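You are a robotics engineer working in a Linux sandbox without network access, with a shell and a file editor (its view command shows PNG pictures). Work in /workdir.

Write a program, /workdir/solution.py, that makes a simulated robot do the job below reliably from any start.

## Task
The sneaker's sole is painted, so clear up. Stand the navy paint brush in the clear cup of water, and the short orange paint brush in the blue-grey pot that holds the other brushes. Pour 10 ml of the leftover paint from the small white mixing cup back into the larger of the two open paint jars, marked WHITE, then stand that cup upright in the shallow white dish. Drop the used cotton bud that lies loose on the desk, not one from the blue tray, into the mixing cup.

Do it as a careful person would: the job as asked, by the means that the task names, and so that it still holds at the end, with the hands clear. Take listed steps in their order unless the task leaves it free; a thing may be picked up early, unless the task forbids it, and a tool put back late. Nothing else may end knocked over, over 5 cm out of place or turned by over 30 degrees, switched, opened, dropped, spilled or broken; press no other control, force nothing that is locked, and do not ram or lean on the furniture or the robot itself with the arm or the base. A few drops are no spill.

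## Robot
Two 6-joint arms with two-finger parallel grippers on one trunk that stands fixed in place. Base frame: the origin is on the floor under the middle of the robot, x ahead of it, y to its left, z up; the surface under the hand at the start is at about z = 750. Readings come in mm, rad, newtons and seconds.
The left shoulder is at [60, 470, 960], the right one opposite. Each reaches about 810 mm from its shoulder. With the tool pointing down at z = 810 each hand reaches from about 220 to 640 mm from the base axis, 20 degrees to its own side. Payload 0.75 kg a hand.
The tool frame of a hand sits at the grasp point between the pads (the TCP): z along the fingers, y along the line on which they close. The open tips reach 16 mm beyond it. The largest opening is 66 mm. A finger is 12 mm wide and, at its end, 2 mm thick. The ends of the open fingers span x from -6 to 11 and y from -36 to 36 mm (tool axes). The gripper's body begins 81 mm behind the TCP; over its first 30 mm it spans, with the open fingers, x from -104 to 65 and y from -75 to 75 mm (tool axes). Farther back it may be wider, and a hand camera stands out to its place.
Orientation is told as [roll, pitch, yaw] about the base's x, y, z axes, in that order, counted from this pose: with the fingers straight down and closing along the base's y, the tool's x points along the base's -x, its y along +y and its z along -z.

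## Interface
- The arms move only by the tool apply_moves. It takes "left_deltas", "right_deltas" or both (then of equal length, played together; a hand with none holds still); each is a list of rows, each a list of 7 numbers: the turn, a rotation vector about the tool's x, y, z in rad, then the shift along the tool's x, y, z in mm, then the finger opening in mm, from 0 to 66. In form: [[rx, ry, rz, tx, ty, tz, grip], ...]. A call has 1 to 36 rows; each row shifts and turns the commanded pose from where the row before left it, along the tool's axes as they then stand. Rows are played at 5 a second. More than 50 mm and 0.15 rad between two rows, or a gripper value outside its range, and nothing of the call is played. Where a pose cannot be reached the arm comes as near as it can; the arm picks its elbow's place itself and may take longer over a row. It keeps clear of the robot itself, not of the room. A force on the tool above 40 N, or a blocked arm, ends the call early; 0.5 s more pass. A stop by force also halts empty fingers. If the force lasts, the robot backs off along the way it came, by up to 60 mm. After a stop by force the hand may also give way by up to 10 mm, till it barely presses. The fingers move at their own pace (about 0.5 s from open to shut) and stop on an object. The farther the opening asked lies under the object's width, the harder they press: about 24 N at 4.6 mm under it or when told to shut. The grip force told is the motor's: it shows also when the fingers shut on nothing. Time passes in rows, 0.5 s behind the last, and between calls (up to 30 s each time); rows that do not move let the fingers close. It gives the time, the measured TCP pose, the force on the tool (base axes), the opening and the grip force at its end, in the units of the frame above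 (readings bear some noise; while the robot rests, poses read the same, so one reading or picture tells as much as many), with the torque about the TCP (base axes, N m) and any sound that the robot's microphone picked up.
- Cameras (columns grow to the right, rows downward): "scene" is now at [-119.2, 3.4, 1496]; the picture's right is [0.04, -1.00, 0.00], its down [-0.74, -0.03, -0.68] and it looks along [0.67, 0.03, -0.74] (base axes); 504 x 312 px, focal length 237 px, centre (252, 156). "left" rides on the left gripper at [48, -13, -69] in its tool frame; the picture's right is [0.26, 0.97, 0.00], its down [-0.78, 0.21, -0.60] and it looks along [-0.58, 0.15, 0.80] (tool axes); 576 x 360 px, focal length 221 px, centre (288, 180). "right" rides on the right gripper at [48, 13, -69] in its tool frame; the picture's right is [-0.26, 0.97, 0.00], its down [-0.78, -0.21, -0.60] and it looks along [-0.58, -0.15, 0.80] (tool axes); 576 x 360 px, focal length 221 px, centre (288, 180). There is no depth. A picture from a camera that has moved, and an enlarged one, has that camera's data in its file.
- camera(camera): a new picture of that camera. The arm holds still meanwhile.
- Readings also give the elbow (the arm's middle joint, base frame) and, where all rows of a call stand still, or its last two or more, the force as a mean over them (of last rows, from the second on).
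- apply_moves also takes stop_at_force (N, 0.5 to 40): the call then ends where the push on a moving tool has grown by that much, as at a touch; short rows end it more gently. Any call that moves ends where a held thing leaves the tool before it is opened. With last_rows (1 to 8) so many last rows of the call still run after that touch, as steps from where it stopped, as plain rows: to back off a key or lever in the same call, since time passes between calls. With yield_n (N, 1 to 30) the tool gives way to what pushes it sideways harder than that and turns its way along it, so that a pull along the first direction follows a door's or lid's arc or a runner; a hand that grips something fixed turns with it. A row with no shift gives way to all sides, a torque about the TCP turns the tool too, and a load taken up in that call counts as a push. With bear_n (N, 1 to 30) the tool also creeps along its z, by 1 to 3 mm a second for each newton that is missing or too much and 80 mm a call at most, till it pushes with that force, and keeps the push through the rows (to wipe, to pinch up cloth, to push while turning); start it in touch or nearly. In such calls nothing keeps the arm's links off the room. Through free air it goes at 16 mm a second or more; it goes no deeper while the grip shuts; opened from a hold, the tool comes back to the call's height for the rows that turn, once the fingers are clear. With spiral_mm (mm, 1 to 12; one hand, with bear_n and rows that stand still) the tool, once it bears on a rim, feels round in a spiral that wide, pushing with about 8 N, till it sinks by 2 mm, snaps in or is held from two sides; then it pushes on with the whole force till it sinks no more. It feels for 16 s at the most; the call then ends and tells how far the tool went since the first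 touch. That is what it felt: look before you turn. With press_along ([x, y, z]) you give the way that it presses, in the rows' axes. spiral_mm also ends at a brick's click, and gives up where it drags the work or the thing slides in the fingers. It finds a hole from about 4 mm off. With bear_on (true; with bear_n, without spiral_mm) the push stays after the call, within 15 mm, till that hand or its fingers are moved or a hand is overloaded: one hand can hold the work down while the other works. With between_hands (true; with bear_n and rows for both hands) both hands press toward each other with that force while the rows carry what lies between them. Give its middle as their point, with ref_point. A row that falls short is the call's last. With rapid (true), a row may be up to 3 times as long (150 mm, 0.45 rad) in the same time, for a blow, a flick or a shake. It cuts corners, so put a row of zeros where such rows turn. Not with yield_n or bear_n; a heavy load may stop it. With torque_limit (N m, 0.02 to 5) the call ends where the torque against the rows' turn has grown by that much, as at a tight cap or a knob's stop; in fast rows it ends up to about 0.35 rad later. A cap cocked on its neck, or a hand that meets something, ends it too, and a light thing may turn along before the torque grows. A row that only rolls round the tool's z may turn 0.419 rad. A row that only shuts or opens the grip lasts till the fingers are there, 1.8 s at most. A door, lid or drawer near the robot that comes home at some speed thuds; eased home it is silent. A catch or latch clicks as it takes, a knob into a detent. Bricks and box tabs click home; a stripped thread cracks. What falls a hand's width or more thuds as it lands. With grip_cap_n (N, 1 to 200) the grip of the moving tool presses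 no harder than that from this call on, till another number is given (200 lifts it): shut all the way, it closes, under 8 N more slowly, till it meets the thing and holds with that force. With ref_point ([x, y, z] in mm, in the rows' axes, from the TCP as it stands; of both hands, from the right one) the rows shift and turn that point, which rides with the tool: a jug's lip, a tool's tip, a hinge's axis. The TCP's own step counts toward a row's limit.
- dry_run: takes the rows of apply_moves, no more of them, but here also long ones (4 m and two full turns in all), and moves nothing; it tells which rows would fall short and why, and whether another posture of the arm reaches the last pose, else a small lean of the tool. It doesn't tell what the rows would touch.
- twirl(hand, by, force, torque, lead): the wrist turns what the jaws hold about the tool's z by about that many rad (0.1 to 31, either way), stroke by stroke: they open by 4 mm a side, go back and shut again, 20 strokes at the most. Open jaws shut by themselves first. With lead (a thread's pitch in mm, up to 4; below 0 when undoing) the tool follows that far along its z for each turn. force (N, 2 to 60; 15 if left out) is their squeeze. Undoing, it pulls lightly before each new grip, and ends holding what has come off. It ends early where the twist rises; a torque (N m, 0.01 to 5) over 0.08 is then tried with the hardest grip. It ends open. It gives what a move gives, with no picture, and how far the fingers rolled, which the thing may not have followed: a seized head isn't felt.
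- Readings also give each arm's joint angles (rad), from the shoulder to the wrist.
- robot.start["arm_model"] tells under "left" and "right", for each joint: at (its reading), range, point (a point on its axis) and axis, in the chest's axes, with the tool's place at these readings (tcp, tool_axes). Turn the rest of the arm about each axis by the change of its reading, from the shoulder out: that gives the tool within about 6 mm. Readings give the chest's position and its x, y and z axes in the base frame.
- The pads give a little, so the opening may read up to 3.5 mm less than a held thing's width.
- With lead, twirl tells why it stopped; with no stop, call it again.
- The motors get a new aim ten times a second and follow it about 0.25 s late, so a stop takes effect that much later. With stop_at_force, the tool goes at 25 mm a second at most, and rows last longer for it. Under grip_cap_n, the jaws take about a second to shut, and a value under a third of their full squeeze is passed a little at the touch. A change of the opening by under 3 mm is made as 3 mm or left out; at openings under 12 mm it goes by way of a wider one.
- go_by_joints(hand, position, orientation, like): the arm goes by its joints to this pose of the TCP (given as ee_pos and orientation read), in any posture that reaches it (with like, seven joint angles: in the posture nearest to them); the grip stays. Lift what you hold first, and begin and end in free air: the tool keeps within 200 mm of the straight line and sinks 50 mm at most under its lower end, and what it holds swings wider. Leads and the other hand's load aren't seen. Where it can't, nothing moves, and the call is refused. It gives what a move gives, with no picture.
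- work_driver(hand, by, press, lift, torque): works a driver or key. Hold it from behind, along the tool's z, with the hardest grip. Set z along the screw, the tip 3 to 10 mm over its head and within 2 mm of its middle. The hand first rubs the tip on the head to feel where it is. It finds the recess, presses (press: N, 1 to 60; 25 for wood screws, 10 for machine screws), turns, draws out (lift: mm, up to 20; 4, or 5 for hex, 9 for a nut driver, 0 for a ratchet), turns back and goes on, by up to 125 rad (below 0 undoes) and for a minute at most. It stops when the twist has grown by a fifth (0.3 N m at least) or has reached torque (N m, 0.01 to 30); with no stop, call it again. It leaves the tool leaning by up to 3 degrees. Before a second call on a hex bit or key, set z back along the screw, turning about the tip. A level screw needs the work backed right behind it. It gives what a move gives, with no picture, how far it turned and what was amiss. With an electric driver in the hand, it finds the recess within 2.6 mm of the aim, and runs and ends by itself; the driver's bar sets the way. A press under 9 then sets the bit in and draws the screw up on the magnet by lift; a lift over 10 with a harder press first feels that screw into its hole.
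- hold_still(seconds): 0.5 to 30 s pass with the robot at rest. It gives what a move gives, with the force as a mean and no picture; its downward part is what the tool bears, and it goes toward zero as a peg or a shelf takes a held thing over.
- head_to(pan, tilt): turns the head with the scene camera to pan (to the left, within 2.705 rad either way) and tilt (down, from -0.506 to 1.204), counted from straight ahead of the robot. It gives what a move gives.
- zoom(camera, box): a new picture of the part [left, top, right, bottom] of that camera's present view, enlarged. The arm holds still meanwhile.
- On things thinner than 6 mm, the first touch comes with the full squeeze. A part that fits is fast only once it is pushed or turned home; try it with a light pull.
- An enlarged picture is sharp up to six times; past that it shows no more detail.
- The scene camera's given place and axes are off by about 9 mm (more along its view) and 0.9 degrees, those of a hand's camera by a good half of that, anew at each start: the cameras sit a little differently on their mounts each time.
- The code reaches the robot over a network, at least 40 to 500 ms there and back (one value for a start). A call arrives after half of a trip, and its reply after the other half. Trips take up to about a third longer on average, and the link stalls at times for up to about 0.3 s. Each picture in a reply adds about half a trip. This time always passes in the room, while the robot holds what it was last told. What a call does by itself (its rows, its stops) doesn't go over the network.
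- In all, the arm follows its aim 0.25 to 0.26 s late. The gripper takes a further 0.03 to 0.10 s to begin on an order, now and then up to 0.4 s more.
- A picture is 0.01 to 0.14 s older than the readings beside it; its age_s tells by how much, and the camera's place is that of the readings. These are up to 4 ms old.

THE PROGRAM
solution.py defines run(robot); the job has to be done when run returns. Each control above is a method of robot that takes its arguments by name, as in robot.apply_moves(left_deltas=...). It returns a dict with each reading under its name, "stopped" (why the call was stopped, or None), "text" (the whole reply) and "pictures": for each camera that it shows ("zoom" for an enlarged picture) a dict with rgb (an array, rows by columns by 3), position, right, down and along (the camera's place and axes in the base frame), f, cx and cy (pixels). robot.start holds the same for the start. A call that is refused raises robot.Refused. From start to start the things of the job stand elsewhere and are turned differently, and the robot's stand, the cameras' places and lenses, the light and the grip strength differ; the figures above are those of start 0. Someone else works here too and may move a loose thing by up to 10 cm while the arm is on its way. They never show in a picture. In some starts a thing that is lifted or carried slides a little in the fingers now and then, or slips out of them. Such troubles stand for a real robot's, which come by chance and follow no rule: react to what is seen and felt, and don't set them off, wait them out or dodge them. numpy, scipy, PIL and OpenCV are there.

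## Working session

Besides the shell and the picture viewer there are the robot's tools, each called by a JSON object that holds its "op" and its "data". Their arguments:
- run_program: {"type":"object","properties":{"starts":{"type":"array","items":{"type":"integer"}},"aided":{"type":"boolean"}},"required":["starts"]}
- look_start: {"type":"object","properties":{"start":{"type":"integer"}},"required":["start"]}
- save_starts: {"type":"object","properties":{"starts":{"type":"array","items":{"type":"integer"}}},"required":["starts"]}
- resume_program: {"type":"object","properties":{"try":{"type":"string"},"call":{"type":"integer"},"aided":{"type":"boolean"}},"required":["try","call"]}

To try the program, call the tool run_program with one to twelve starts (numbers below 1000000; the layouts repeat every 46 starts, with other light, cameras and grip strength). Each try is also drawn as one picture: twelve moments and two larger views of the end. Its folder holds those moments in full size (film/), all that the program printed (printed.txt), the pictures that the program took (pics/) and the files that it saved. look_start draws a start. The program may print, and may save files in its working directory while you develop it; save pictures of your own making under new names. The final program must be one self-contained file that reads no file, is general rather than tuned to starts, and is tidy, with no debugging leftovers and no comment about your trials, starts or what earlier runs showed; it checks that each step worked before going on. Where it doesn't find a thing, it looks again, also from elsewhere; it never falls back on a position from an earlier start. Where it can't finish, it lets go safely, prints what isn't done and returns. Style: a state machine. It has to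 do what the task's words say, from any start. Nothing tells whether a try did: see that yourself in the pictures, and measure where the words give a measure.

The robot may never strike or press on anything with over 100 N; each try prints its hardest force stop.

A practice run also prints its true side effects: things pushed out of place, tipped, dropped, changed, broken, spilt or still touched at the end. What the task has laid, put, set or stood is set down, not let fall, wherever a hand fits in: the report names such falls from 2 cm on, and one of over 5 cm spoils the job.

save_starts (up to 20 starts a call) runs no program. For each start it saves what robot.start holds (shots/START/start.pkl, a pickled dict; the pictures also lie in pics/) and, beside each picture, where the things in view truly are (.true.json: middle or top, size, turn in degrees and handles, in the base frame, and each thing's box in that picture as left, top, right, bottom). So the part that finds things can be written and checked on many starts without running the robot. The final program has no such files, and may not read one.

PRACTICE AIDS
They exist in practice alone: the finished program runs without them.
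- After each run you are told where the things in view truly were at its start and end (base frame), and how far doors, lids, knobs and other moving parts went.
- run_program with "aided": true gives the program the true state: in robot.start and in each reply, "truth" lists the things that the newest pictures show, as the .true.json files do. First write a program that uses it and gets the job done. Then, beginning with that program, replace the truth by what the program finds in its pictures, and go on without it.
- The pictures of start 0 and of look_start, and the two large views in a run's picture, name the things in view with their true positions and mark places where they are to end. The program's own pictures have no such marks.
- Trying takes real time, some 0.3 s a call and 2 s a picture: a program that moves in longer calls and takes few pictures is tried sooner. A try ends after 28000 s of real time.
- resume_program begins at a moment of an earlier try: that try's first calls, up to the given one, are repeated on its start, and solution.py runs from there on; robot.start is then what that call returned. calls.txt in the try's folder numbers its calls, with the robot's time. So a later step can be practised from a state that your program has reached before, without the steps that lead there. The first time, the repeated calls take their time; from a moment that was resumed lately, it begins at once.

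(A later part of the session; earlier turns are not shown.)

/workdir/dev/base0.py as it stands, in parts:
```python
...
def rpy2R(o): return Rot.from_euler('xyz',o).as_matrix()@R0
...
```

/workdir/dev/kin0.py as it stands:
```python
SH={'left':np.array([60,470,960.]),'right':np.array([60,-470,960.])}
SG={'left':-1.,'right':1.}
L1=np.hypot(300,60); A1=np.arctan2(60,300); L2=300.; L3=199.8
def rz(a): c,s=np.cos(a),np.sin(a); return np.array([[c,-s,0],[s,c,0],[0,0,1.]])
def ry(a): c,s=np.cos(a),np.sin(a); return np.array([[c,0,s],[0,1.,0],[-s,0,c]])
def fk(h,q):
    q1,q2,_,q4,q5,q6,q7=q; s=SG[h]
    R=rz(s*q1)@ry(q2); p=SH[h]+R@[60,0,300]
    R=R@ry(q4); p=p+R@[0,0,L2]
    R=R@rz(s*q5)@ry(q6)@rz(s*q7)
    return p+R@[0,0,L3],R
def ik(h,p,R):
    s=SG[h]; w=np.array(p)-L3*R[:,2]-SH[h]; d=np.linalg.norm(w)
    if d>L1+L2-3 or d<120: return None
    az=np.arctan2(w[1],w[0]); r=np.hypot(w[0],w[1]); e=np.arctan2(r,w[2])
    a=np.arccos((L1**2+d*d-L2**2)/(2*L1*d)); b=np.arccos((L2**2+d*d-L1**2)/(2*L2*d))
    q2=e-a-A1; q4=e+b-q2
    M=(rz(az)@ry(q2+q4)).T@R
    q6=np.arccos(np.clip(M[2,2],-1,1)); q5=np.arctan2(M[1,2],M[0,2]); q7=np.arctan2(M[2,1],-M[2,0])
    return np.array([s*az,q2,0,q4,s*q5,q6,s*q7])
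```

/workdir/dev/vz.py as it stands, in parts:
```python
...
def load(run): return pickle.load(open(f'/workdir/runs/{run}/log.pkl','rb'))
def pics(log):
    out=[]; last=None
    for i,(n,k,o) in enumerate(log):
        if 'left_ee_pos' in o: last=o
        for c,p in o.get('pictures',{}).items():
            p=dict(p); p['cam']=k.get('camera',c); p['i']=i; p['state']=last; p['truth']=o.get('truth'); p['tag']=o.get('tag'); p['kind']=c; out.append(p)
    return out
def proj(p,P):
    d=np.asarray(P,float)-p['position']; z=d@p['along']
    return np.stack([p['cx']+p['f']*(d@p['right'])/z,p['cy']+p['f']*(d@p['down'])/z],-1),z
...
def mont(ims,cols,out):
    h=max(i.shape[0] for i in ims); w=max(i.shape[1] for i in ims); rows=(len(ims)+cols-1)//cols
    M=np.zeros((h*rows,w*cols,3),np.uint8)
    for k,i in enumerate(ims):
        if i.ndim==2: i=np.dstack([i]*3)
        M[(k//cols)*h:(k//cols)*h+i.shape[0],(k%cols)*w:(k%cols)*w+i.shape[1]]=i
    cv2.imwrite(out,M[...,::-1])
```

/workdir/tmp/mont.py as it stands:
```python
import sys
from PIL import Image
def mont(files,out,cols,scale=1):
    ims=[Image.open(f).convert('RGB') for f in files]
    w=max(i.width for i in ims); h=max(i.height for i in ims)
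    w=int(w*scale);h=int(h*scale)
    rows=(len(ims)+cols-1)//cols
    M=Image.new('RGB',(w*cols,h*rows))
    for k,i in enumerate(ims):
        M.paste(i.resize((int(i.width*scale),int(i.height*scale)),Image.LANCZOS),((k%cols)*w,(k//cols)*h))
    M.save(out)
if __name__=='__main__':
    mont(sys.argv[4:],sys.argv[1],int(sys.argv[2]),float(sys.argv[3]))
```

```bash
cd /workdir; cat > dev/gt.py <<'E'
# offline: true camera pose from the true places of things
import sys; sys.path.insert(0,'/workdir/dev')
from vz import *
from scipy.optimize import minimize
from scipy.ndimage import map_coordinates
exec(open('/workdir/dev/base0.py').read()); exec(open('/workdir/dev/kin0.py').read())
np.set_printoptions(precision=2,suppress=True,linewidth=200)
def model(truth):
    T={t['name']:t for t in truth}
    pot=np.array(T['brush pot']['centre']); o=pot-[505,-225,800]
    C=[]
    def ring(c,z,r,n=48):
        a=np.arange(n)*2*np.pi/n
        C.append((np.array([c[0],c[1],z])+r*np.stack([np.cos(a),np.sin(a),0*a],1),np.stack([-np.sin(a),np.cos(a),0*a],1)))
    def line(a,b,n=40):
        a=np.array(a,float);b=np.array(b,float); t=np.linspace(0,1,n)[:,None]
        C.append((a+(b-a)*t,np.tile((b-a)/np.linalg.norm(b-a),(n,1))))
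    for n,z,r in(('mixing cup',795,26),('white paint jar',792,19),('white paint dish',779,35),('brush pot',850,36.5),('rinsing cup',835,33)):
        if n in T and T[n].get('tilt',0)==0: ring(T[n]['centre'],z,r)
    for c in([484,346],[486,422],[547,366]): ring(c+o[:2],795,21.7,32)
    for n in('navy paint brush','short orange paint brush','cotton bud'):
        if n in T:
            t=T[n]; a=np.radians(t['yaw']); d=np.array([np.cos(a),np.sin(a),0])*t['size'][0]/2; c=np.array(t['centre'])+[0,0,.4]
            line(c-d*.95,c+d*.95)
    return C
def tensor(rgb,s):
    I=rgb.astype(np.float32); g=cv2.GaussianBlur(I,(0,0),.7)
    gx=cv2.Sobel(g,cv2.CV_32F,1,0)/8; gy=cv2.Sobel(g,cv2.CV_32F,0,1)/8
    a=(gx*gx-gy*gy).mean(2); b=(2*gx*gy).mean(2); m=np.sqrt(np.hypot(a,b))+1e-6
    w=np.log1p(m/2.5)/m**2
    dark=cv2.GaussianBlur(I,(0,0),1).max(2)<70
    n,lab,st,_=cv2.connectedComponentsWithStats(cv2.morphologyEx(dark.astype(np.uint8),cv2.MORPH_OPEN,np.ones((5,5))))
    big=np.isin(lab,[i for i in range(1,n) if st[i,4]>6000])
    w=w*(cv2.dilate(big.astype(np.uint8),np.ones((7,7)))==0)
    return [(cv2.GaussianBlur(a*w,(0,0),k),cv2.GaussianBlur(b*w,(0,0),k)) for k in s]
def moved(p,x,piv):
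    R=Rot.from_rotvec(np.radians(x[:3])).as_matrix(); q=dict(p)
    q['position']=piv+R@(p['position']-piv)+x[3:6]
    for k in('right','down','along'): q[k]=R@p[k]
    return q
def score(p,P,T,J):
    uv,z=proj(p,P); u2,_=proj(p,P+T*.5); t=u2-uv; n2=(t**2).sum(1)+1e-12
    c=(t[:,1]**2-t[:,0]**2)/n2; s=-2*t[:,0]*t[:,1]/n2
    co=[uv[:,1]-.5,uv[:,0]-.5]
    return ((map_coordinates(J[0],co,order=1)*c+map_coordinates(J[1],co,order=1)*s)*(z>20)).sum()
def show(p,C,s=1):
    img=cv2.resize(p['rgb'],None,fx=s,fy=s,interpolation=cv2.INTER_CUBIC)
    for P,T in C:
        uv,z=proj(p,P)
        if z.min()>10:
            for u in uv[::2]:
                if abs(u).max()<5000: cv2.circle(img,tuple(np.round((u*s-.5)*16).astype(int)),12,(255,0,0),-1,cv2.LINE_AA,4)
    return img
E
cat > tmp/t.py <<'E'
import sys; sys.path.insert(0,'dev')
from gt import *
run=sys.argv[1]
L=load(run); PP=pics(L); tr={}
for n,k,o in L:
    for t in o.get('truth') or []: tr[t['name']]=t
C=model(tr.values()); P=np.vstack([c[0] for c in C]); T=np.vstack([c[1] for c in C])
res=[]
for h in('left','right'):
    ps=[p for p in PP if p['cam']==h]
    ims=[]
    for p in ps:
        J=tensor(p['rgb'],(5,2.5,1.3)); piv=np.array(p['state'][h+'_ee_pos'])
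        best=[]
        G=np.arange(-7.5,7.6,1.5)
        sc=[(score(moved(p,np.array([a,b,c,0,0,0]),piv),P,T,J[0]),a,b,c) for a in G for b in G for c in G]
        sc.sort(reverse=True)
        for s0,a,b,c in sc[:4]:
            x=np.array([a,b,c,0,0,0.])
            for j in J:
                r=minimize(lambda x:-score(moved(p,x,piv),P,T,j)+(x[3:]**2).sum()/60,x,method='BFGS',options={'eps':.02,'gtol':.05}); x=r.x
            best.append((r.fun,x))
        f,x=min(best,key=lambda t:t[0]); Rm=rpy2R(p['state'][h+'_orientation'])
        print(h,p['i'],round(-f),'world',x,'tool',Rm.T@x[:3],Rm.T@x[3:],'q',np.array(p['state'][h+'_joint angles'])[[0,1,3,4,5,6]],flush=True)
        res.append((h,p['i'],-f,x,p['state']))
        ims.append(show(moved(p,x,piv),C))
    mont(ims[:20],4,f'tmp/{run}_{h}.png')
pickle.dump(res,open(f'tmp/{run}.res','wb'))
E
python3 tmp/t.py 004_start17 > tmp/o17.txt & python3 tmp/t.py 004_start0; wait
```

```text
left 0 424 world [-4.52  4.23  3.49 -0.25 -0.76  4.94] tool [ 4.54  4.26 -3.43] [ 0.28 -0.71 -4.95] q [0.87 0.06 1.44 0.   1.65 0.87]
left 4 343 world [-4.32  1.76  6.47 -0.55 -0.78  1.76] tool [ 2.77  4.57 -5.92] [ 1.35 -0.03 -1.48] q [0.5  0.32 1.75 0.26 1.14 1.29]
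left 7 253 world [-3.71 -0.69  5.73 -2.5  -2.5  12.79] tool [ 6.48  0.72 -2.14] [10.77 -2.02 -7.49] q [0.28 0.43 1.51 0.53 1.68 0.69]
left 10 333 world [-5.12  2.07  5.48 -6.19  2.74 -2.15] tool [ 5.94  0.63 -4.99] [ 6.58 -0.14  2.68] q [ 0.75  0.04  2.02 -0.1   1.2   0.4 ]
left 13 376 world [-3.55  0.98  6.41  4.47 -1.77  4.85] tool [ 4.94  3.43 -4.3 ] [ 1.67 -4.53 -4.83] q [0.18 0.29 1.79 0.54 1.43 0.89]
left 16 369 world [-5.93  3.93  4.17 -5.59  4.49  7.22] tool [-0.25  7.35 -3.75] [-1.26  7.57 -6.69] q [ 0.87  0.28  1.41 -0.1   1.54  1.83]
left 19 313 world [-4.47  1.74  5.9  -0.45 -1.11 -1.24] tool [ 6.58  0.   -3.81] [-0.4  -1.15  1.21] q [0.52 0.41 1.61 0.1  1.48 0.15]
left 23 316 world [-4.41  1.6   5.88 -0.7  -1.39 -1.31] tool [ 6.55 -0.11 -3.71] [-0.31 -1.51  1.34] q [0.51 0.42 1.62 0.1  1.48 0.14]
left 26 336 world [-4.42  3.09  5.32 -5.49  0.47 -0.93] tool [ 5.02  3.57 -4.41] [ 5.44 -0.23  1.29] q [ 0.85  0.15  1.77 -0.09  1.4   0.78]
left 29 405 world [-4.01  3.64  3.51  0.18  1.37 -0.66] tool [ 6.4  -0.66 -0.57] [0.5  0.84 1.18] q [ 0.95  0.41  1.2  -0.14  2.04  0.  ]
left 32 257 world [-3.47  1.14  6.46 -2.   -2.54 -1.65] tool [ 4.76  2.2  -5.26] [ 1.97 -2.16  2.15] q [0.51 0.36 1.75 0.15 1.28 0.67]
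left 35 379 world [-3.56  1.12  6.21  6.82  0.91  7.7 ] tool [ 4.89  3.97 -3.57] [ 3.1  -5.16 -8.39] q [0.13 0.52 1.52 0.74 1.52 1.03]
left 38 244 world [-5.03  1.84  5.61 -4.33 -2.06  1.96] tool [-4.92  4.33 -4.16] [-0.58  5.04 -1.04] q [0.6  0.62 1.18 0.07 1.58 2.67]
left 41 367 world [-5.69  1.98  5.64  4.77  2.61 11.32] tool [ 4.18  5.62 -4.37] [  1.45  -3.04 -12.1 ] q [0.28 0.25 1.6  0.52 1.44 1.16]
left 45 372 world [-5.94  1.82  5.34  3.85  3.88 10.62] tool [ 4.31  5.67 -4.06] [  0.6   -1.7  -11.81] q [0.28 0.22 1.61 0.52 1.45 1.16]
left 48 274 world [-4.75  1.59  6.88  5.42  2.31  7.11] tool [ 0.33  5.04 -6.85] [ 3.55 -4.64 -7.16] q [0.27 0.13 1.98 0.64 0.95 1.86]
left 51 486 world [-4.5   0.73  7.35  6.51  8.66  4.08] tool [ 2.66  4.1  -7.13] [ 0.87 -9.71 -6.24] q [ 0.07 -0.19  2.45  1.09  0.75  1.46]
left 54 316 world [-4.74  3.    5.63 -6.47  1.1  -1.  ] tool [-0.81  4.8  -6.27] [1.67 6.42 0.18] q [ 0.8   0.08  1.92 -0.06  1.03  1.97]
left 57 553 world [-4.88 -0.55  6.26  4.41  1.09  7.62] tool [ 1.28  4.6  -6.36] [ 6.95 -2.88 -4.71] q [-0.11 -0.35  2.33  0.78  0.93  1.89]
left 60 206 world [-6.42  3.13  5.01 -0.67  1.03  5.98] tool [-2.01  5.51 -6.46] [ 0.33 -0.22 -6.1 ] q [ 0.54 -0.13  1.92  0.13  1.11  2.1 ]
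left 63 361 world [-4.53  0.83  7.08  5.87  3.94  4.95] tool [ 2.05  3.94 -7.18] [ 1.42 -6.89 -5.01] q [ 0.11 -0.12  2.29  0.75  0.83  1.55]
left 67 367 world [-4.54  1.01  6.99  6.48  4.15  4.95] tool [ 1.82  3.96 -7.18] [ 1.47 -7.48 -5.06] q [ 0.11 -0.12  2.29  0.76  0.83  1.55]
left 70 446 world [-3.27  0.47  5.46  4.26  1.53  9.48] tool [ 5.06  3.39 -1.9 ] [ 5.81 -2.06 -8.51] q [0.04 0.66 1.28 0.78 1.78 1.01]
left 73 331 world [-5.55  1.49  6.23  2.62  2.92  7.04] tool [ 5.01  3.69 -5.76] [-1.08 -1.61 -7.82] q [0.37 0.14 1.84 0.48 1.13 0.99]
left 76 222 world [-6.55  4.15  4.78 -0.61  3.9   8.1 ] tool [-2.    6.14 -6.43] [-1.46 -0.18 -8.89] q [ 0.66 -0.14  1.93  0.18  1.09  2.08]
left 79 413 world [-3.72  2.12  6.67 11.58  1.83  8.39] tool [ 4.11  2.7  -6.22] [ -0.42 -11.89  -8.14] q [0.08 0.02 2.1  0.8  1.17 0.85]
left 82 323 world [-4.6   2.72  5.66 -3.16  0.13 -0.69] tool [ 4.52  3.05 -5.55] [3.15 0.24 0.72] q [ 0.73  0.08  1.88 -0.01  1.2   0.78]
left 85 320 world [-3.75  0.97  6.08  2.94 -1.7   6.46] tool [ 4.45  3.93 -4.09] [ 3.81 -3.13 -5.37] q [0.25 0.44 1.54 0.59 1.44 1.11]
left 89 332 world [-3.74  1.27  6.08  4.16 -1.    7.08] tool [ 4.3   4.05 -4.2 ] [ 3.27 -3.82 -6.57] q [0.25 0.44 1.54 0.61 1.44 1.1 ]
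left 92 332 world [-4.18  3.81  5.34 -6.57 -1.09  0.63] tool [ 4.85  3.19 -5.19] [ 6.08 -2.58 -1.04] q [ 0.91 -0.18  2.1  -0.1   1.26  0.69]
left 95 486 world [-4.37  2.85  4.49  0.33 -2.86 -0.82] tool [ 5.48 -3.55 -2.15] [-2.91 -0.72 -0.06] q [ 0.69  0.35  1.39 -0.01  1.8  -0.49]
left 98 320 world [-5.02  0.08  5.37 -2.78 -6.87 -2.48] tool [-4.28 -3.98 -4.46] [-6.22  4.18  2.21] q [ 0.35  0.27  1.59 -0.04  1.47 -2.13]
left 101 333 world [-5.34  0.92  4.78 -9.42 -3.32 -3.17] tool [-3.33 -4.55 -4.52] [-10.21  -1.43   1.88] q [ 0.71  0.25  1.59 -0.23  1.47 -1.85]
left 104 292 world [-5.94  0.07  5.8  -0.43 -3.15  1.69] tool [-5.93 -2.35 -5.31] [-2.18  2.68 -1.04] q [ 0.24  0.2   1.62  0.2   1.35 -2.42]
left 107 231 world [-4.63  4.59  5.69 -6.46  3.73 -7.71] tool [ 1.69 -7.16 -4.55] [-7.3  -5.65  5.48] q [ 1.15  0.2   1.84 -0.55  1.39 -1.23]
left 111 221 world [-4.66  4.74  5.67 -6.74  4.53 -6.57] tool [ 1.61 -7.43 -4.29] [-6.72 -6.36  4.85] q [ 1.15  0.23  1.84 -0.56  1.39 -1.24]
left 114 293 world [-5.25  2.29  4.52 -5.55 -6.4  -1.96] tool [-2.29 -4.8  -5.  ] [-8.22  2.84 -0.08] q [ 0.73 -0.    1.79 -0.25  1.32 -1.83]
left 117 484 world [-4.87 -0.87  4.66  0.77 -6.52  1.71] tool [-2.45 -5.46 -3.21] [-6.55  1.59 -0.77] q [ 0.1   0.17  1.49  0.18  1.7  -1.63]
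left 120 305 world [-5.52  2.21  4.31 -4.64 -4.87 -2.22] tool [-2.75 -5.13 -4.47] [-6.76  2.    0.69] q [ 0.7   0.12  1.63 -0.23  1.43 -1.87]
left 123 244 world [-3.47  2.3   4.98 -2.84 -1.05  0.17] tool [ 4.77 -3.69 -2.42] [-0.5  -2.99  0.15] q [ 0.77  0.6   1.31 -0.13  1.74 -0.61]
left 126 375 world [-4.28  1.23  3.69  0.11 -0.23 -4.32] tool [ 4.52 -3.52 -0.82] [-2.32  0.94  3.53] q [ 0.51  0.6   1.03 -0.03  2.08 -0.5 ]
left 129 224 world [-3.92  1.57  5.98 -1.42 -2.43 -1.63] tool [ 6.79 -1.37 -2.35] [-1.08 -2.53  1.72] q [ 0.5   0.53  1.55  0.13  1.67 -0.07]
left 133 223 world [-4.45  1.06  5.97 -2.51 -0.54 -1.38] tool [ 6.93 -2.02 -2.12] [ 0.69 -1.4   2.46] q [ 0.5   0.53  1.56  0.14  1.66 -0.07]
right 0 352 world [-1.88 -1.02 -2.73 -3.99 -1.71  6.99] tool [ 1.87 -0.98  2.74] [ 4.03 -1.77 -6.95] q [1.05 0.28 1.11 0.   1.76 1.05]
right 140 245 world [-3.    0.22 -1.95 -3.19 -0.2  10.97] tool [ 1.57 -1.66  2.76] [ 6.69 -1.69 -9.11] q [0.59 0.56 0.86 0.41 1.82 1.3 ]
right 143 173 world [-2.43  0.49 -1.62  9.05 -4.14  8.94] tool [0.98 1.5  2.35] [ -1.37  -6.95 -11.34] q [0.68 0.53 1.07 0.19 1.86 0.05]
right 146 317 world [ -1.49  -0.79  -2.58  -2.6  -10.07  12.81] tool [1.32 0.96 2.62] [ 10.59  -3.67 -12.11] q [ 0.86  0.03  1.49 -0.05  1.67 -0.15]
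right 149 188 world [ -2.52  -2.17  -3.03 -10.09   5.83   4.84] tool [ 2.59 -2.24  2.92] [ 9.89  2.69 -7.36] q [ 1.11  0.39  1.2  -0.23  1.64  1.32]
right 152 199 world [-1.2  -1.12 -2.2  -3.94 -4.04  3.98] tool [ 0.82 -1.7   1.99] [ 0.37 -5.3  -4.41] q [ 1.18  0.21  1.52 -0.2   1.4   1.78]
right 155 173 world [-1.66  3.63 -1.55  5.53 -0.78  8.14] tool [ 2.93 -0.72  3.04] [ 1.08  6.09 -7.69] q [0.6  0.15 1.58 0.42 1.17 1.73]
right 159 169 world [-1.39  3.64 -1.33  5.43 -2.15  8.16] tool [ 2.94 -0.47  2.84] [ 0.06  5.53 -8.37] q [0.6  0.17 1.58 0.43 1.17 1.73]
right 162 206 world [-1.43 -0.99 -2.81 -5.09 -1.75  1.52] tool [ 1.02 -2.01  2.42] [ 3.32 -3.72 -2.54] q [ 1.2   0.14  1.37 -0.13  1.48  1.72]
right 165 225 world [-2.36  2.38 -0.64  4.2  -2.24 15.1 ] tool [ 1.81 -1.42  2.53] [  7.24   1.93 -13.94] q [0.2  0.57 0.84 0.72 1.84 1.63]
right 168 220 world [-1.02  1.48 -1.64  1.57  0.44 12.86] tool [-0.01 -1.56  1.87] [  5.28  -0.05 -11.84] q [0.47 0.18 1.43 0.22 1.28 2.65]
right 171 307 world [-0.76  3.04 -0.67  1.59 -3.57  7.87] tool [ 1.64 -0.96  2.59] [ 3.06  1.41 -8.11] q [0.18 0.21 1.43 0.77 1.38 1.75]
right 174 149 world [-0.35  3.16 -1.29  3.64 -6.31  4.73] tool [ 1.99 -0.74  2.7 ] [-2.35  4.17 -7.25] q [0.34 0.17 1.42 0.5  1.38 2.04]
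right 177 110 world [-0.27 -1.28 -4.78  1.19 -1.88 -1.15] tool [-1.58 -1.05  4.58] [-2.18  0.65  1.05] q [ 0.88  0.4   1.15 -0.    1.45  2.24]
right 181 106 world [-0.52 -1.51 -4.7  -0.05 -1.79 -1.14] tool [-1.75 -1.27  4.47] [-1.83 -0.51  0.95] q [0.88 0.42 1.13 0.   1.46 2.24]
right 184 96 world [-0.33 -0.31 -3.99 -1.4  -1.14 12.1 ] tool [-0.96 -1.18  3.71] [  0.71   1.43 -12.13] q [ 0.81  0.19  1.54 -0.08  1.15  2.48]
right 187 210 world [-3.4   0.18 -2.37 -3.05  6.49  8.83] tool [ 0.9  -2.87  2.85] [ 9.33 -0.26 -6.51] q [0.67 0.56 0.79 0.29 1.76 1.85]
right 190 149 world [ 0.28  1.3  -2.05  2.3  -8.15 13.35] tool [0.89 0.   2.28] [ -4.62   3.96 -14.59] q [0.69 0.36 1.29 0.13 1.34 2.47]
right 193 165 world [ 0.58  2.81 -0.86 -0.99 -3.14 -0.28] tool [ 1.58 -0.43  2.51] [-2.67  0.1  -1.94] q [ 0.2  -0.11  1.94  0.71  1.    1.8 ]
right 196 204 world [-0.95  1.32 -1.76 -0.74 -5.48 11.32] tool [ 0.67 -0.43  2.26] [  0.16  -2.83 -12.28] q [0.43 0.59 0.71 0.45 1.8  1.8 ]
right 199 424 world [ 0.64  2.56 -0.31 -2.78 -5.92  7.9 ] tool [ 1.36 -0.57  2.21] [  1.74  -0.84 -10.08] q [-0.11 -0.25  2.09  0.92  1.21  1.7 ]
right 203 421 world [ 0.78  2.6  -0.31 -2.89 -5.31  6.6 ] tool [ 1.42 -0.5   2.28] [ 1.12 -0.96 -8.82] q [-0.12 -0.26  2.09  0.93  1.21  1.7 ]
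right 206 250 world [ 0.72  2.99  0.06 -0.08 -0.35 -0.37] tool [ 1.94 -0.13  2.37] [-0.51  0.08 -0.06] q [-0.06  0.13  1.83  0.97  1.28  1.53]
right 209 164 world [-0.28  3.02 -0.86  2.35 -4.36  5.05] tool [ 1.96 -0.31  2.45] [-0.75  2.74 -6.48] q [0.4  0.08 1.77 0.64 1.04 1.66]
right 212 167 world [-3.31 -2.28 -2.44 -6.81  3.78  5.63] tool [ 1.56 -2.95  3.31] [ 8.9   0.61 -3.57] q [0.83 0.83 0.48 0.22 2.03 1.26]
right 215 160 world [-1.33  1.46 -1.9  -2.36 -2.95 11.01] tool [ 0.89 -0.98  2.4 ] [  2.92  -1.98 -11.09] q [0.43 0.24 1.31 0.42 1.45 1.62]
```

```bash
cd /workdir; cat > tmp/t2.py <<'E'
import sys; sys.path.insert(0,'dev')
from gt import *
from scipy.optimize import least_squares
def RV(v): return Rot.from_rotvec(v).as_matrix()
def mod(h,q,th):
    q=np.array(q); dq=np.zeros(7); dq[[0,1,3,4,5,6]]=np.radians(th[:6])
    p,R=fk(h,q+dq)
    Rb=RV(np.radians(np.r_[th[6:8],0])); p=SH[h]+Rb@(p-SH[h])+th[8:11]; R=Rb@R
    p=p+R@th[11:14]; R=R@RV(np.radians(np.r_[th[14:16],0]))
    return p,R
for run in('004_start0','004_start17'):
    res=pickle.load(open(f'tmp/{run}.res','rb'))
    for h in('left','right'):
        D=[r for r in res if r[0]==h and r[2]>140]
        for name,idx in(('joints',range(6)),('j+tool',[0,1,2,3,4,5,11,12,13,14,15]),('j+base',range(11)),('all',range(16))):
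            idx=list(idx)
            def f(x,raw=False):
                th=np.zeros(16); th[idx]=x; out=[]
                for _,i,s,e,st in D:
                    q=st[h+'_joint angles']; p0,Rm=fk(h,q); p,R=mod(h,q,th)
                    out.append(np.r_[np.degrees(Rot.from_matrix(R@Rm.T).as_rotvec())-e[:3],(p-p0-e[3:])])
                out=np.array(out)
                return out if raw else np.r_[(out/[.3,.3,.3,1.5,1.5,1.5]).ravel(),x*.05]
            r=least_squares(f,np.zeros(len(idx)),loss='soft_l1'); o=f(r.x,True)
            print(run,h,name,r.x,'\n      med',np.median(abs(o),0)*1.48)
E
python3 tmp/t2.py
```

```text
004_start0 left joints [-2.15 -1.    1.47  5.44 -1.43  1.4 ] 
      med [0.63 0.45 0.2  2.31 2.07 3.29]
004_start0 left j+tool [-2.18 -1.09  1.39  5.61 -1.46  1.41 -1.26  2.63  1.22 -0.31  0.16] 
      med [0.6  0.44 0.2  1.85 1.35 3.66]
004_start0 left j+base [-1.9  -1.94  0.92  4.96 -1.26  1.87 -0.11  1.4  -1.43  1.5  -1.33] 
      med [0.48 0.58 0.13 1.95 2.43 1.98]
004_start0 left all [-2.14 -1.58  0.56  5.1  -1.47  1.61  0.06  1.47 -3.55  1.54  5.21 -2.13  2.65  4.72 -0.29  0.24] 
      med [0.44 0.39 0.08 1.57 1.65 2.02]
004_start0 right joints [ 0.08  0.42 -1.95 -0.87  2.66  3.12] 
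      med [0.66 0.91 0.67 5.13 4.05 5.36]
004_start0 right j+tool [ 0.03  0.01  0.09 -0.84  0.58  2.56  5.69  1.41 -8.69  0.94 -0.11] 
      med [0.61 0.88 0.21 2.31 2.65 4.42]
004_start0 right j+base [ 0.99  2.42 -0.91 -0.77  0.99  3.39  0.62 -1.55  2.2  -7.5  10.52] 
      med [0.49 0.6  0.23 3.12 2.55 4.85]
004_start0 right all [  0.78   0.39   0.44  -0.45   1.2    3.36   0.25  -1.34   9.16  -1.66 -10.12   5.72   0.65 -14.95   0.27  -0.24] 
      med [0.42 0.46 0.3  3.25 1.66 2.79]
004_start17 left joints [-2.75 -0.74 -0.54  5.95  1.74 -0.53] 
      med [0.86 1.19 0.43 4.01 3.05 2.98]
004_start17 left j+tool [-2.66 -0.52  0.17  5.91  0.79 -0.58  1.18 -1.85 -6.78 -0.26  0.63] 
      med [0.68 0.72 0.15 1.85 3.08 2.24]
004_start17 left j+base [-2.61 -0.12 -0.48  5.72  0.94 -0.52 -0.03  0.48 -1.39  1.48  9.23] 
      med [0.84 0.91 0.2  3.54 2.75 2.51]
004_start17 left all [-2.64 -0.92  0.15  5.76  0.64 -0.54  0.14  0.62 -0.35  0.5   3.18  0.94 -1.94 -4.9  -0.34  0.62] 
      med [0.9  0.53 0.12 1.89 3.18 2.19]
004_start17 right joints [ 0.54 -0.56  0.68 -0.63 -0.88  3.83] 
      med [0.42 0.57 0.42 1.38 2.77 2.75]
004_start17 right j+tool [ 0.37 -0.45  0.62 -0.63 -1.03  3.66  1.38 -1.9   0.56  0.11  0.01] 
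      med [0.41 0.72 0.4  1.06 2.76 2.57]
004_start17 right j+base [ 0.29 -0.89  0.18 -0.18 -0.43  3.79 -0.68  0.03 -0.52 -0.52 -2.57] 
      med [0.47 0.36 0.37 1.84 1.66 2.52]
004_start17 right all [ 0.04 -0.92  0.45 -0.2  -0.86  3.5  -0.62  0.05 -0.68  0.97 -3.32  1.52 -1.73 -1.27  0.37 -0.04] 
      med [0.36 0.31 0.36 1.59 3.   2.06]
```

View /workdir/tmp/004_start0_left.png

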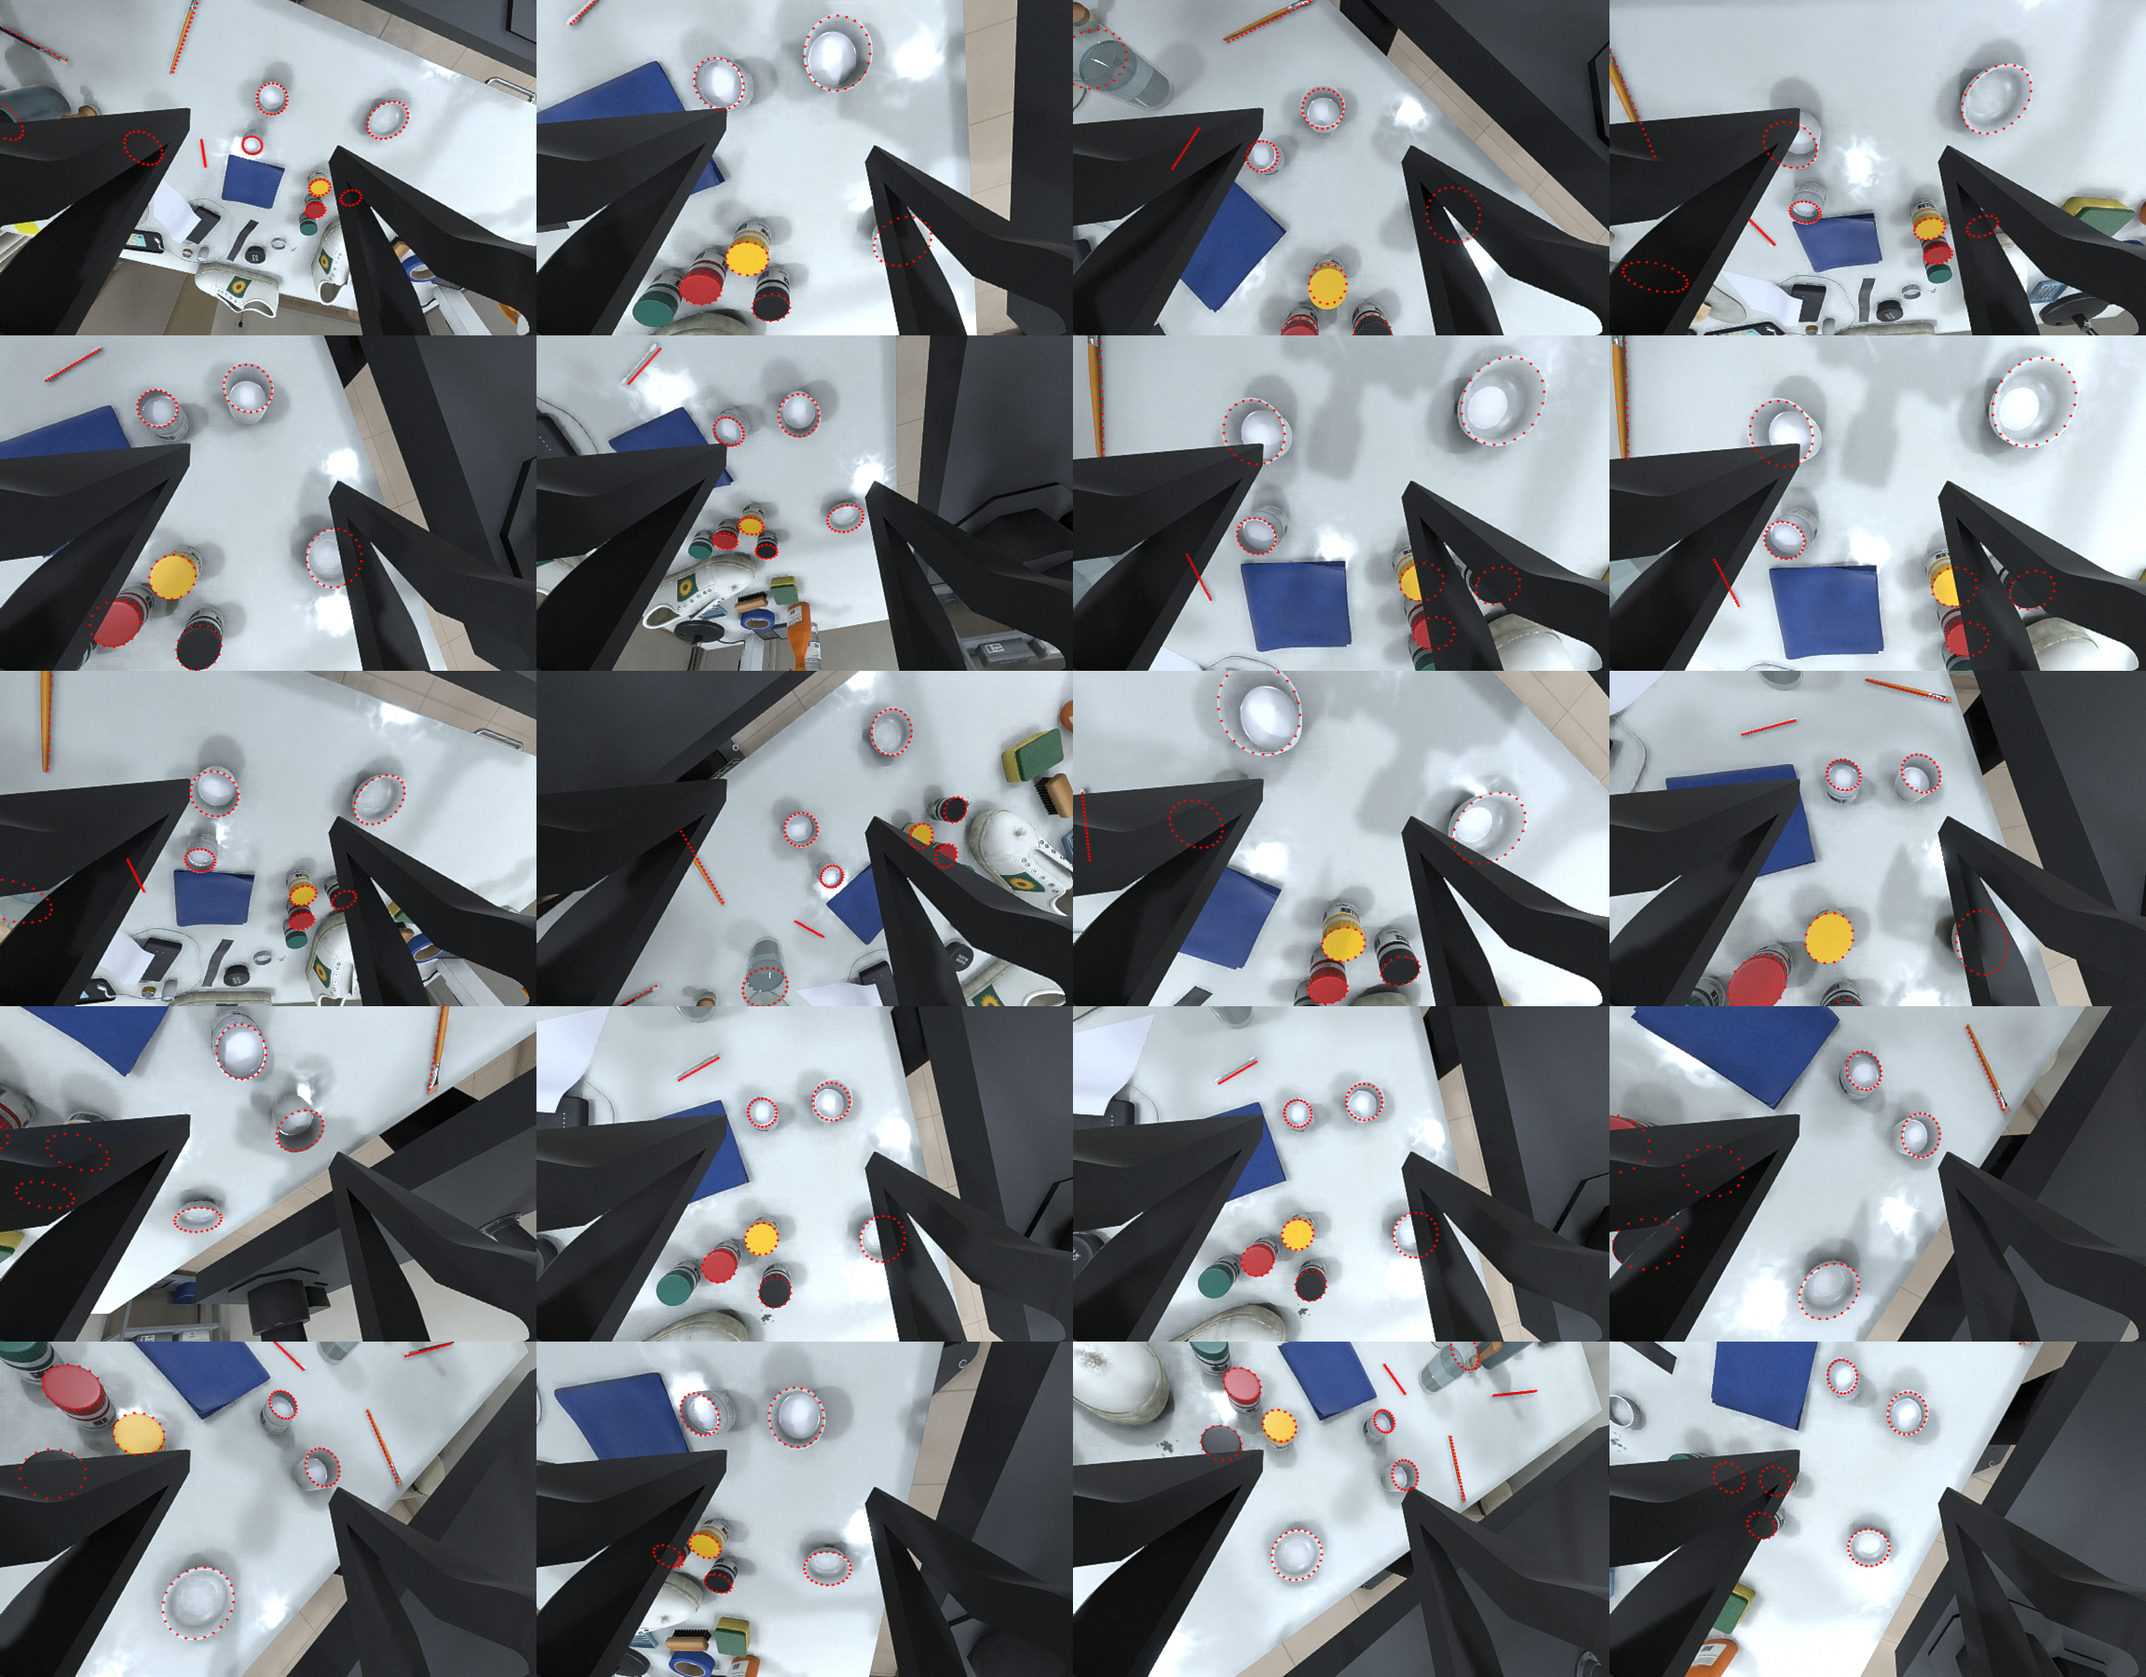

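```bash
cd /workdir; cat > tmp/t2.py <<'E'
import sys; sys.path.insert(0,'dev')
from gt import *
from scipy.optimize import least_squares
import PIL.Image
def RV(v): return Rot.from_rotvec(v).as_matrix()
def chain(h,q):
    q1,q2,_,q4,q5,q6,q7=q; s=SG[h]
    R=rz(s*q1); A=[s*R[:,2],R[:,1]]; Pn=[SH[h],SH[h]]
    R=R@ry(q2); p=SH[h]+R@[60,0,300]; A.append(R[:,1]); Pn.append(p)
    R=R@ry(q4); w=p+R@[0,0,L2]; A.append(s*R[:,2]); Pn.append(w)
    R=R@rz(s*q5); A.append(R[:,1]); Pn.append(w)
    R=R@ry(q6); A.append(s*R[:,2]); Pn.append(w); R=R@rz(s*q7)
    t=w+R@[0,0,L3]
    coms=[(1,.8,(SH[h]+p)/2),(2,.75,(p+w)/2),(4,.7,w+R@[0,0,90]),(5,.15,w+R@[-30,0,100])]
    tau=np.array([sum(m*9.81e-3*A[j]@np.cross(c-Pn[j],[0,0,-1]) for k,m,c in coms if k>=j) for j in range(6)])
    J=np.array([np.r_[A[j],np.cross(A[j],t-Pn[j])*np.pi/180] for j in range(6)]).T
    return J,tau,R
if __name__=='__main__':
  for run in('004_start0','004_start17'):
    res=pickle.load(open(f'tmp/{run}.res','rb'))
    for h in('left','right'):
        D=[r for r in res if r[0]==h and r[2]>(200 if h=='left' else 140)]
        print(run,h)
        rows=[]
        for _,i,s,e,st in D:
            q=np.array(st[h+'_joint angles']); p0,Rm=fk(h,q)
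            qt=ik(h,p0+e[3:],RV(np.radians(e[:3]))@Rm); dq=np.degrees(qt-q)[[0,1,3,4,5,6]]
            J,tau,R=chain(h,q)
            lag=np.degrees(q-ik(h,*st['cmd'][h]))[[0,1,3,4,5,6]] if 'cmd' in st else np.zeros(6)
            rows.append((dq,tau,lag,q[[0,1,3,4,5,6]]))
        img=np.full((6*250,3*400,3),255,np.uint8)
        for j in range(6):
            y=np.array([r[0][j] for r in rows])
            for k in range(3):
                x=np.array([r[k+1][j] for r in rows]); m=np.median(y)
                cv2.rectangle(img,(k*400,j*250),(k*400+399,j*250+249),(0,0,0))
                cv2.putText(img,f'J{j+1} {["tau","lag","q"][k]} {x.min():.2f}..{x.max():.2f} med {m:.2f}',(k*400+5,j*250+15),0,.5,(0,0,0))
                for d in(-1,0,1): cv2.line(img,(k*400,j*250+125-d*50),(k*400+399,j*250+125-d*50),(200,200,200))
                for a,b in zip(x,y): cv2.circle(img,(int(k*400+20+360*(a-x.min())/(np.ptp(x)+1e-9)),int(j*250+125-np.clip(b-m,-2.4,2.4)*50)),3,(0,0,255),-1)
        cv2.imwrite(f'tmp/dq_{run}_{h}.png',img)
E
python3 tmp/t2.py; python3 tmp/mont.py tmp/a.png 2 0.8 tmp/dq_004_start0_left.png tmp/dq_004_start17_left.png
```

```text
004_start0 left
004_start0 right
004_start17 leftTraceback (most recent call last):
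  File "/workdir/tmp/t2.py", line 27, in <module>
    qt=ik(h,p0+e[3:],RV(np.radians(e[:3]))@Rm); dq=np.degrees(qt-q)[[0,1,3,4,5,6]]
                                                              ~~^~
TypeError: unsupported operand type(s) for -: 'NoneType' and 'float'
Traceback (most recent call last):
  File "/workdir/tmp/mont.py", line 13, in <module>
    mont(sys.argv[4:],sys.argv[1],int(sys.argv[2]),float(sys.argv[3]))
    ~~~~^^^^^^^^^^^^^^^^^^^^^^^^^^^^^^^^^^^^^^^^^^^^^^^^^^^^^^^^^^^^^^
  File "/workdir/tmp/mont.py", line 4, in mont
    ims=[Image.open(f).convert('RGB') for f in files]
         ~~~~~~~~~~^^^
FileNotFoundError: [Errno 2] No such file or directory: 'tmp/dq_004_start17_left.png'
```

View /workdir/tmp/a.png

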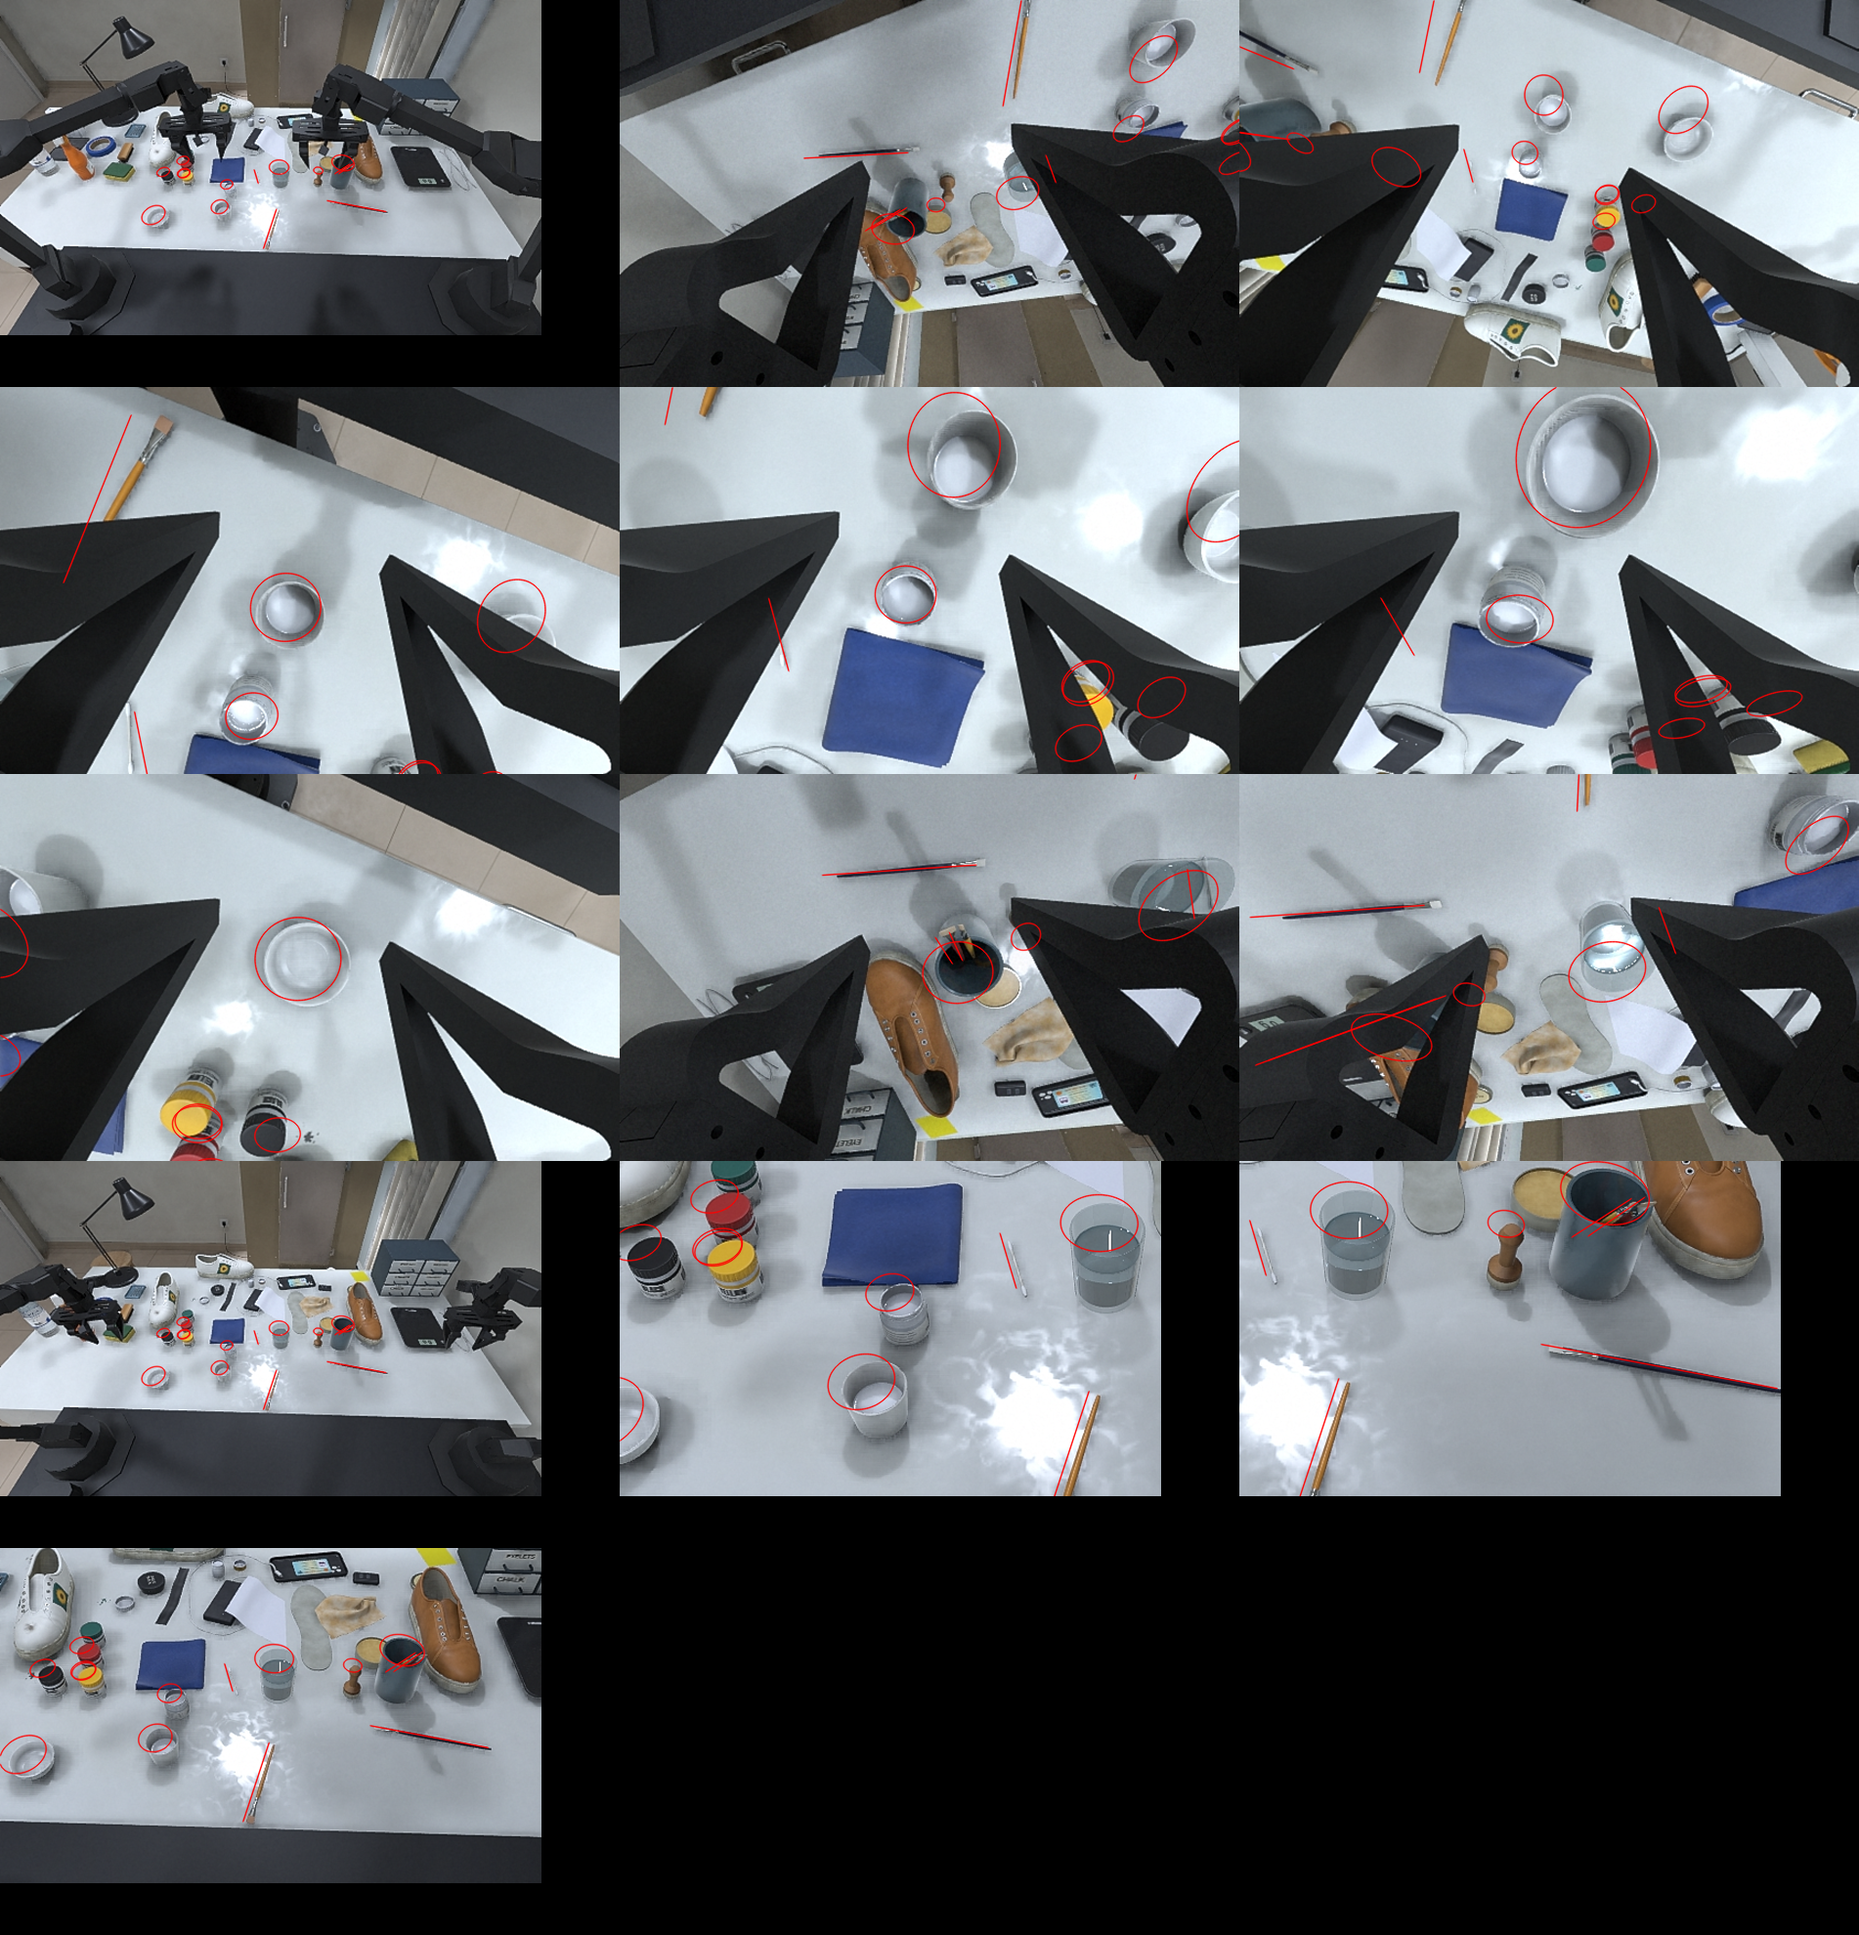

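```bash
cd /workdir; sed -i 's|qt=ik(h,p0+e\[3:\],RV(np.radians(e\[:3\]))@Rm); dq=|qt=ik(h,p0+e[3:],RV(np.radians(e[:3]))@Rm)\n            if qt is None: continue\n            dq=|' tmp/t2.py; python3 tmp/t2.py && python3 tmp/mont.py tmp/a.png 2 0.7 tmp/dq_004_start0_left.png tmp/dq_004_start17_left.png
```

```text
004_start0 left
004_start0 right
004_start17 left
004_start17 right
```

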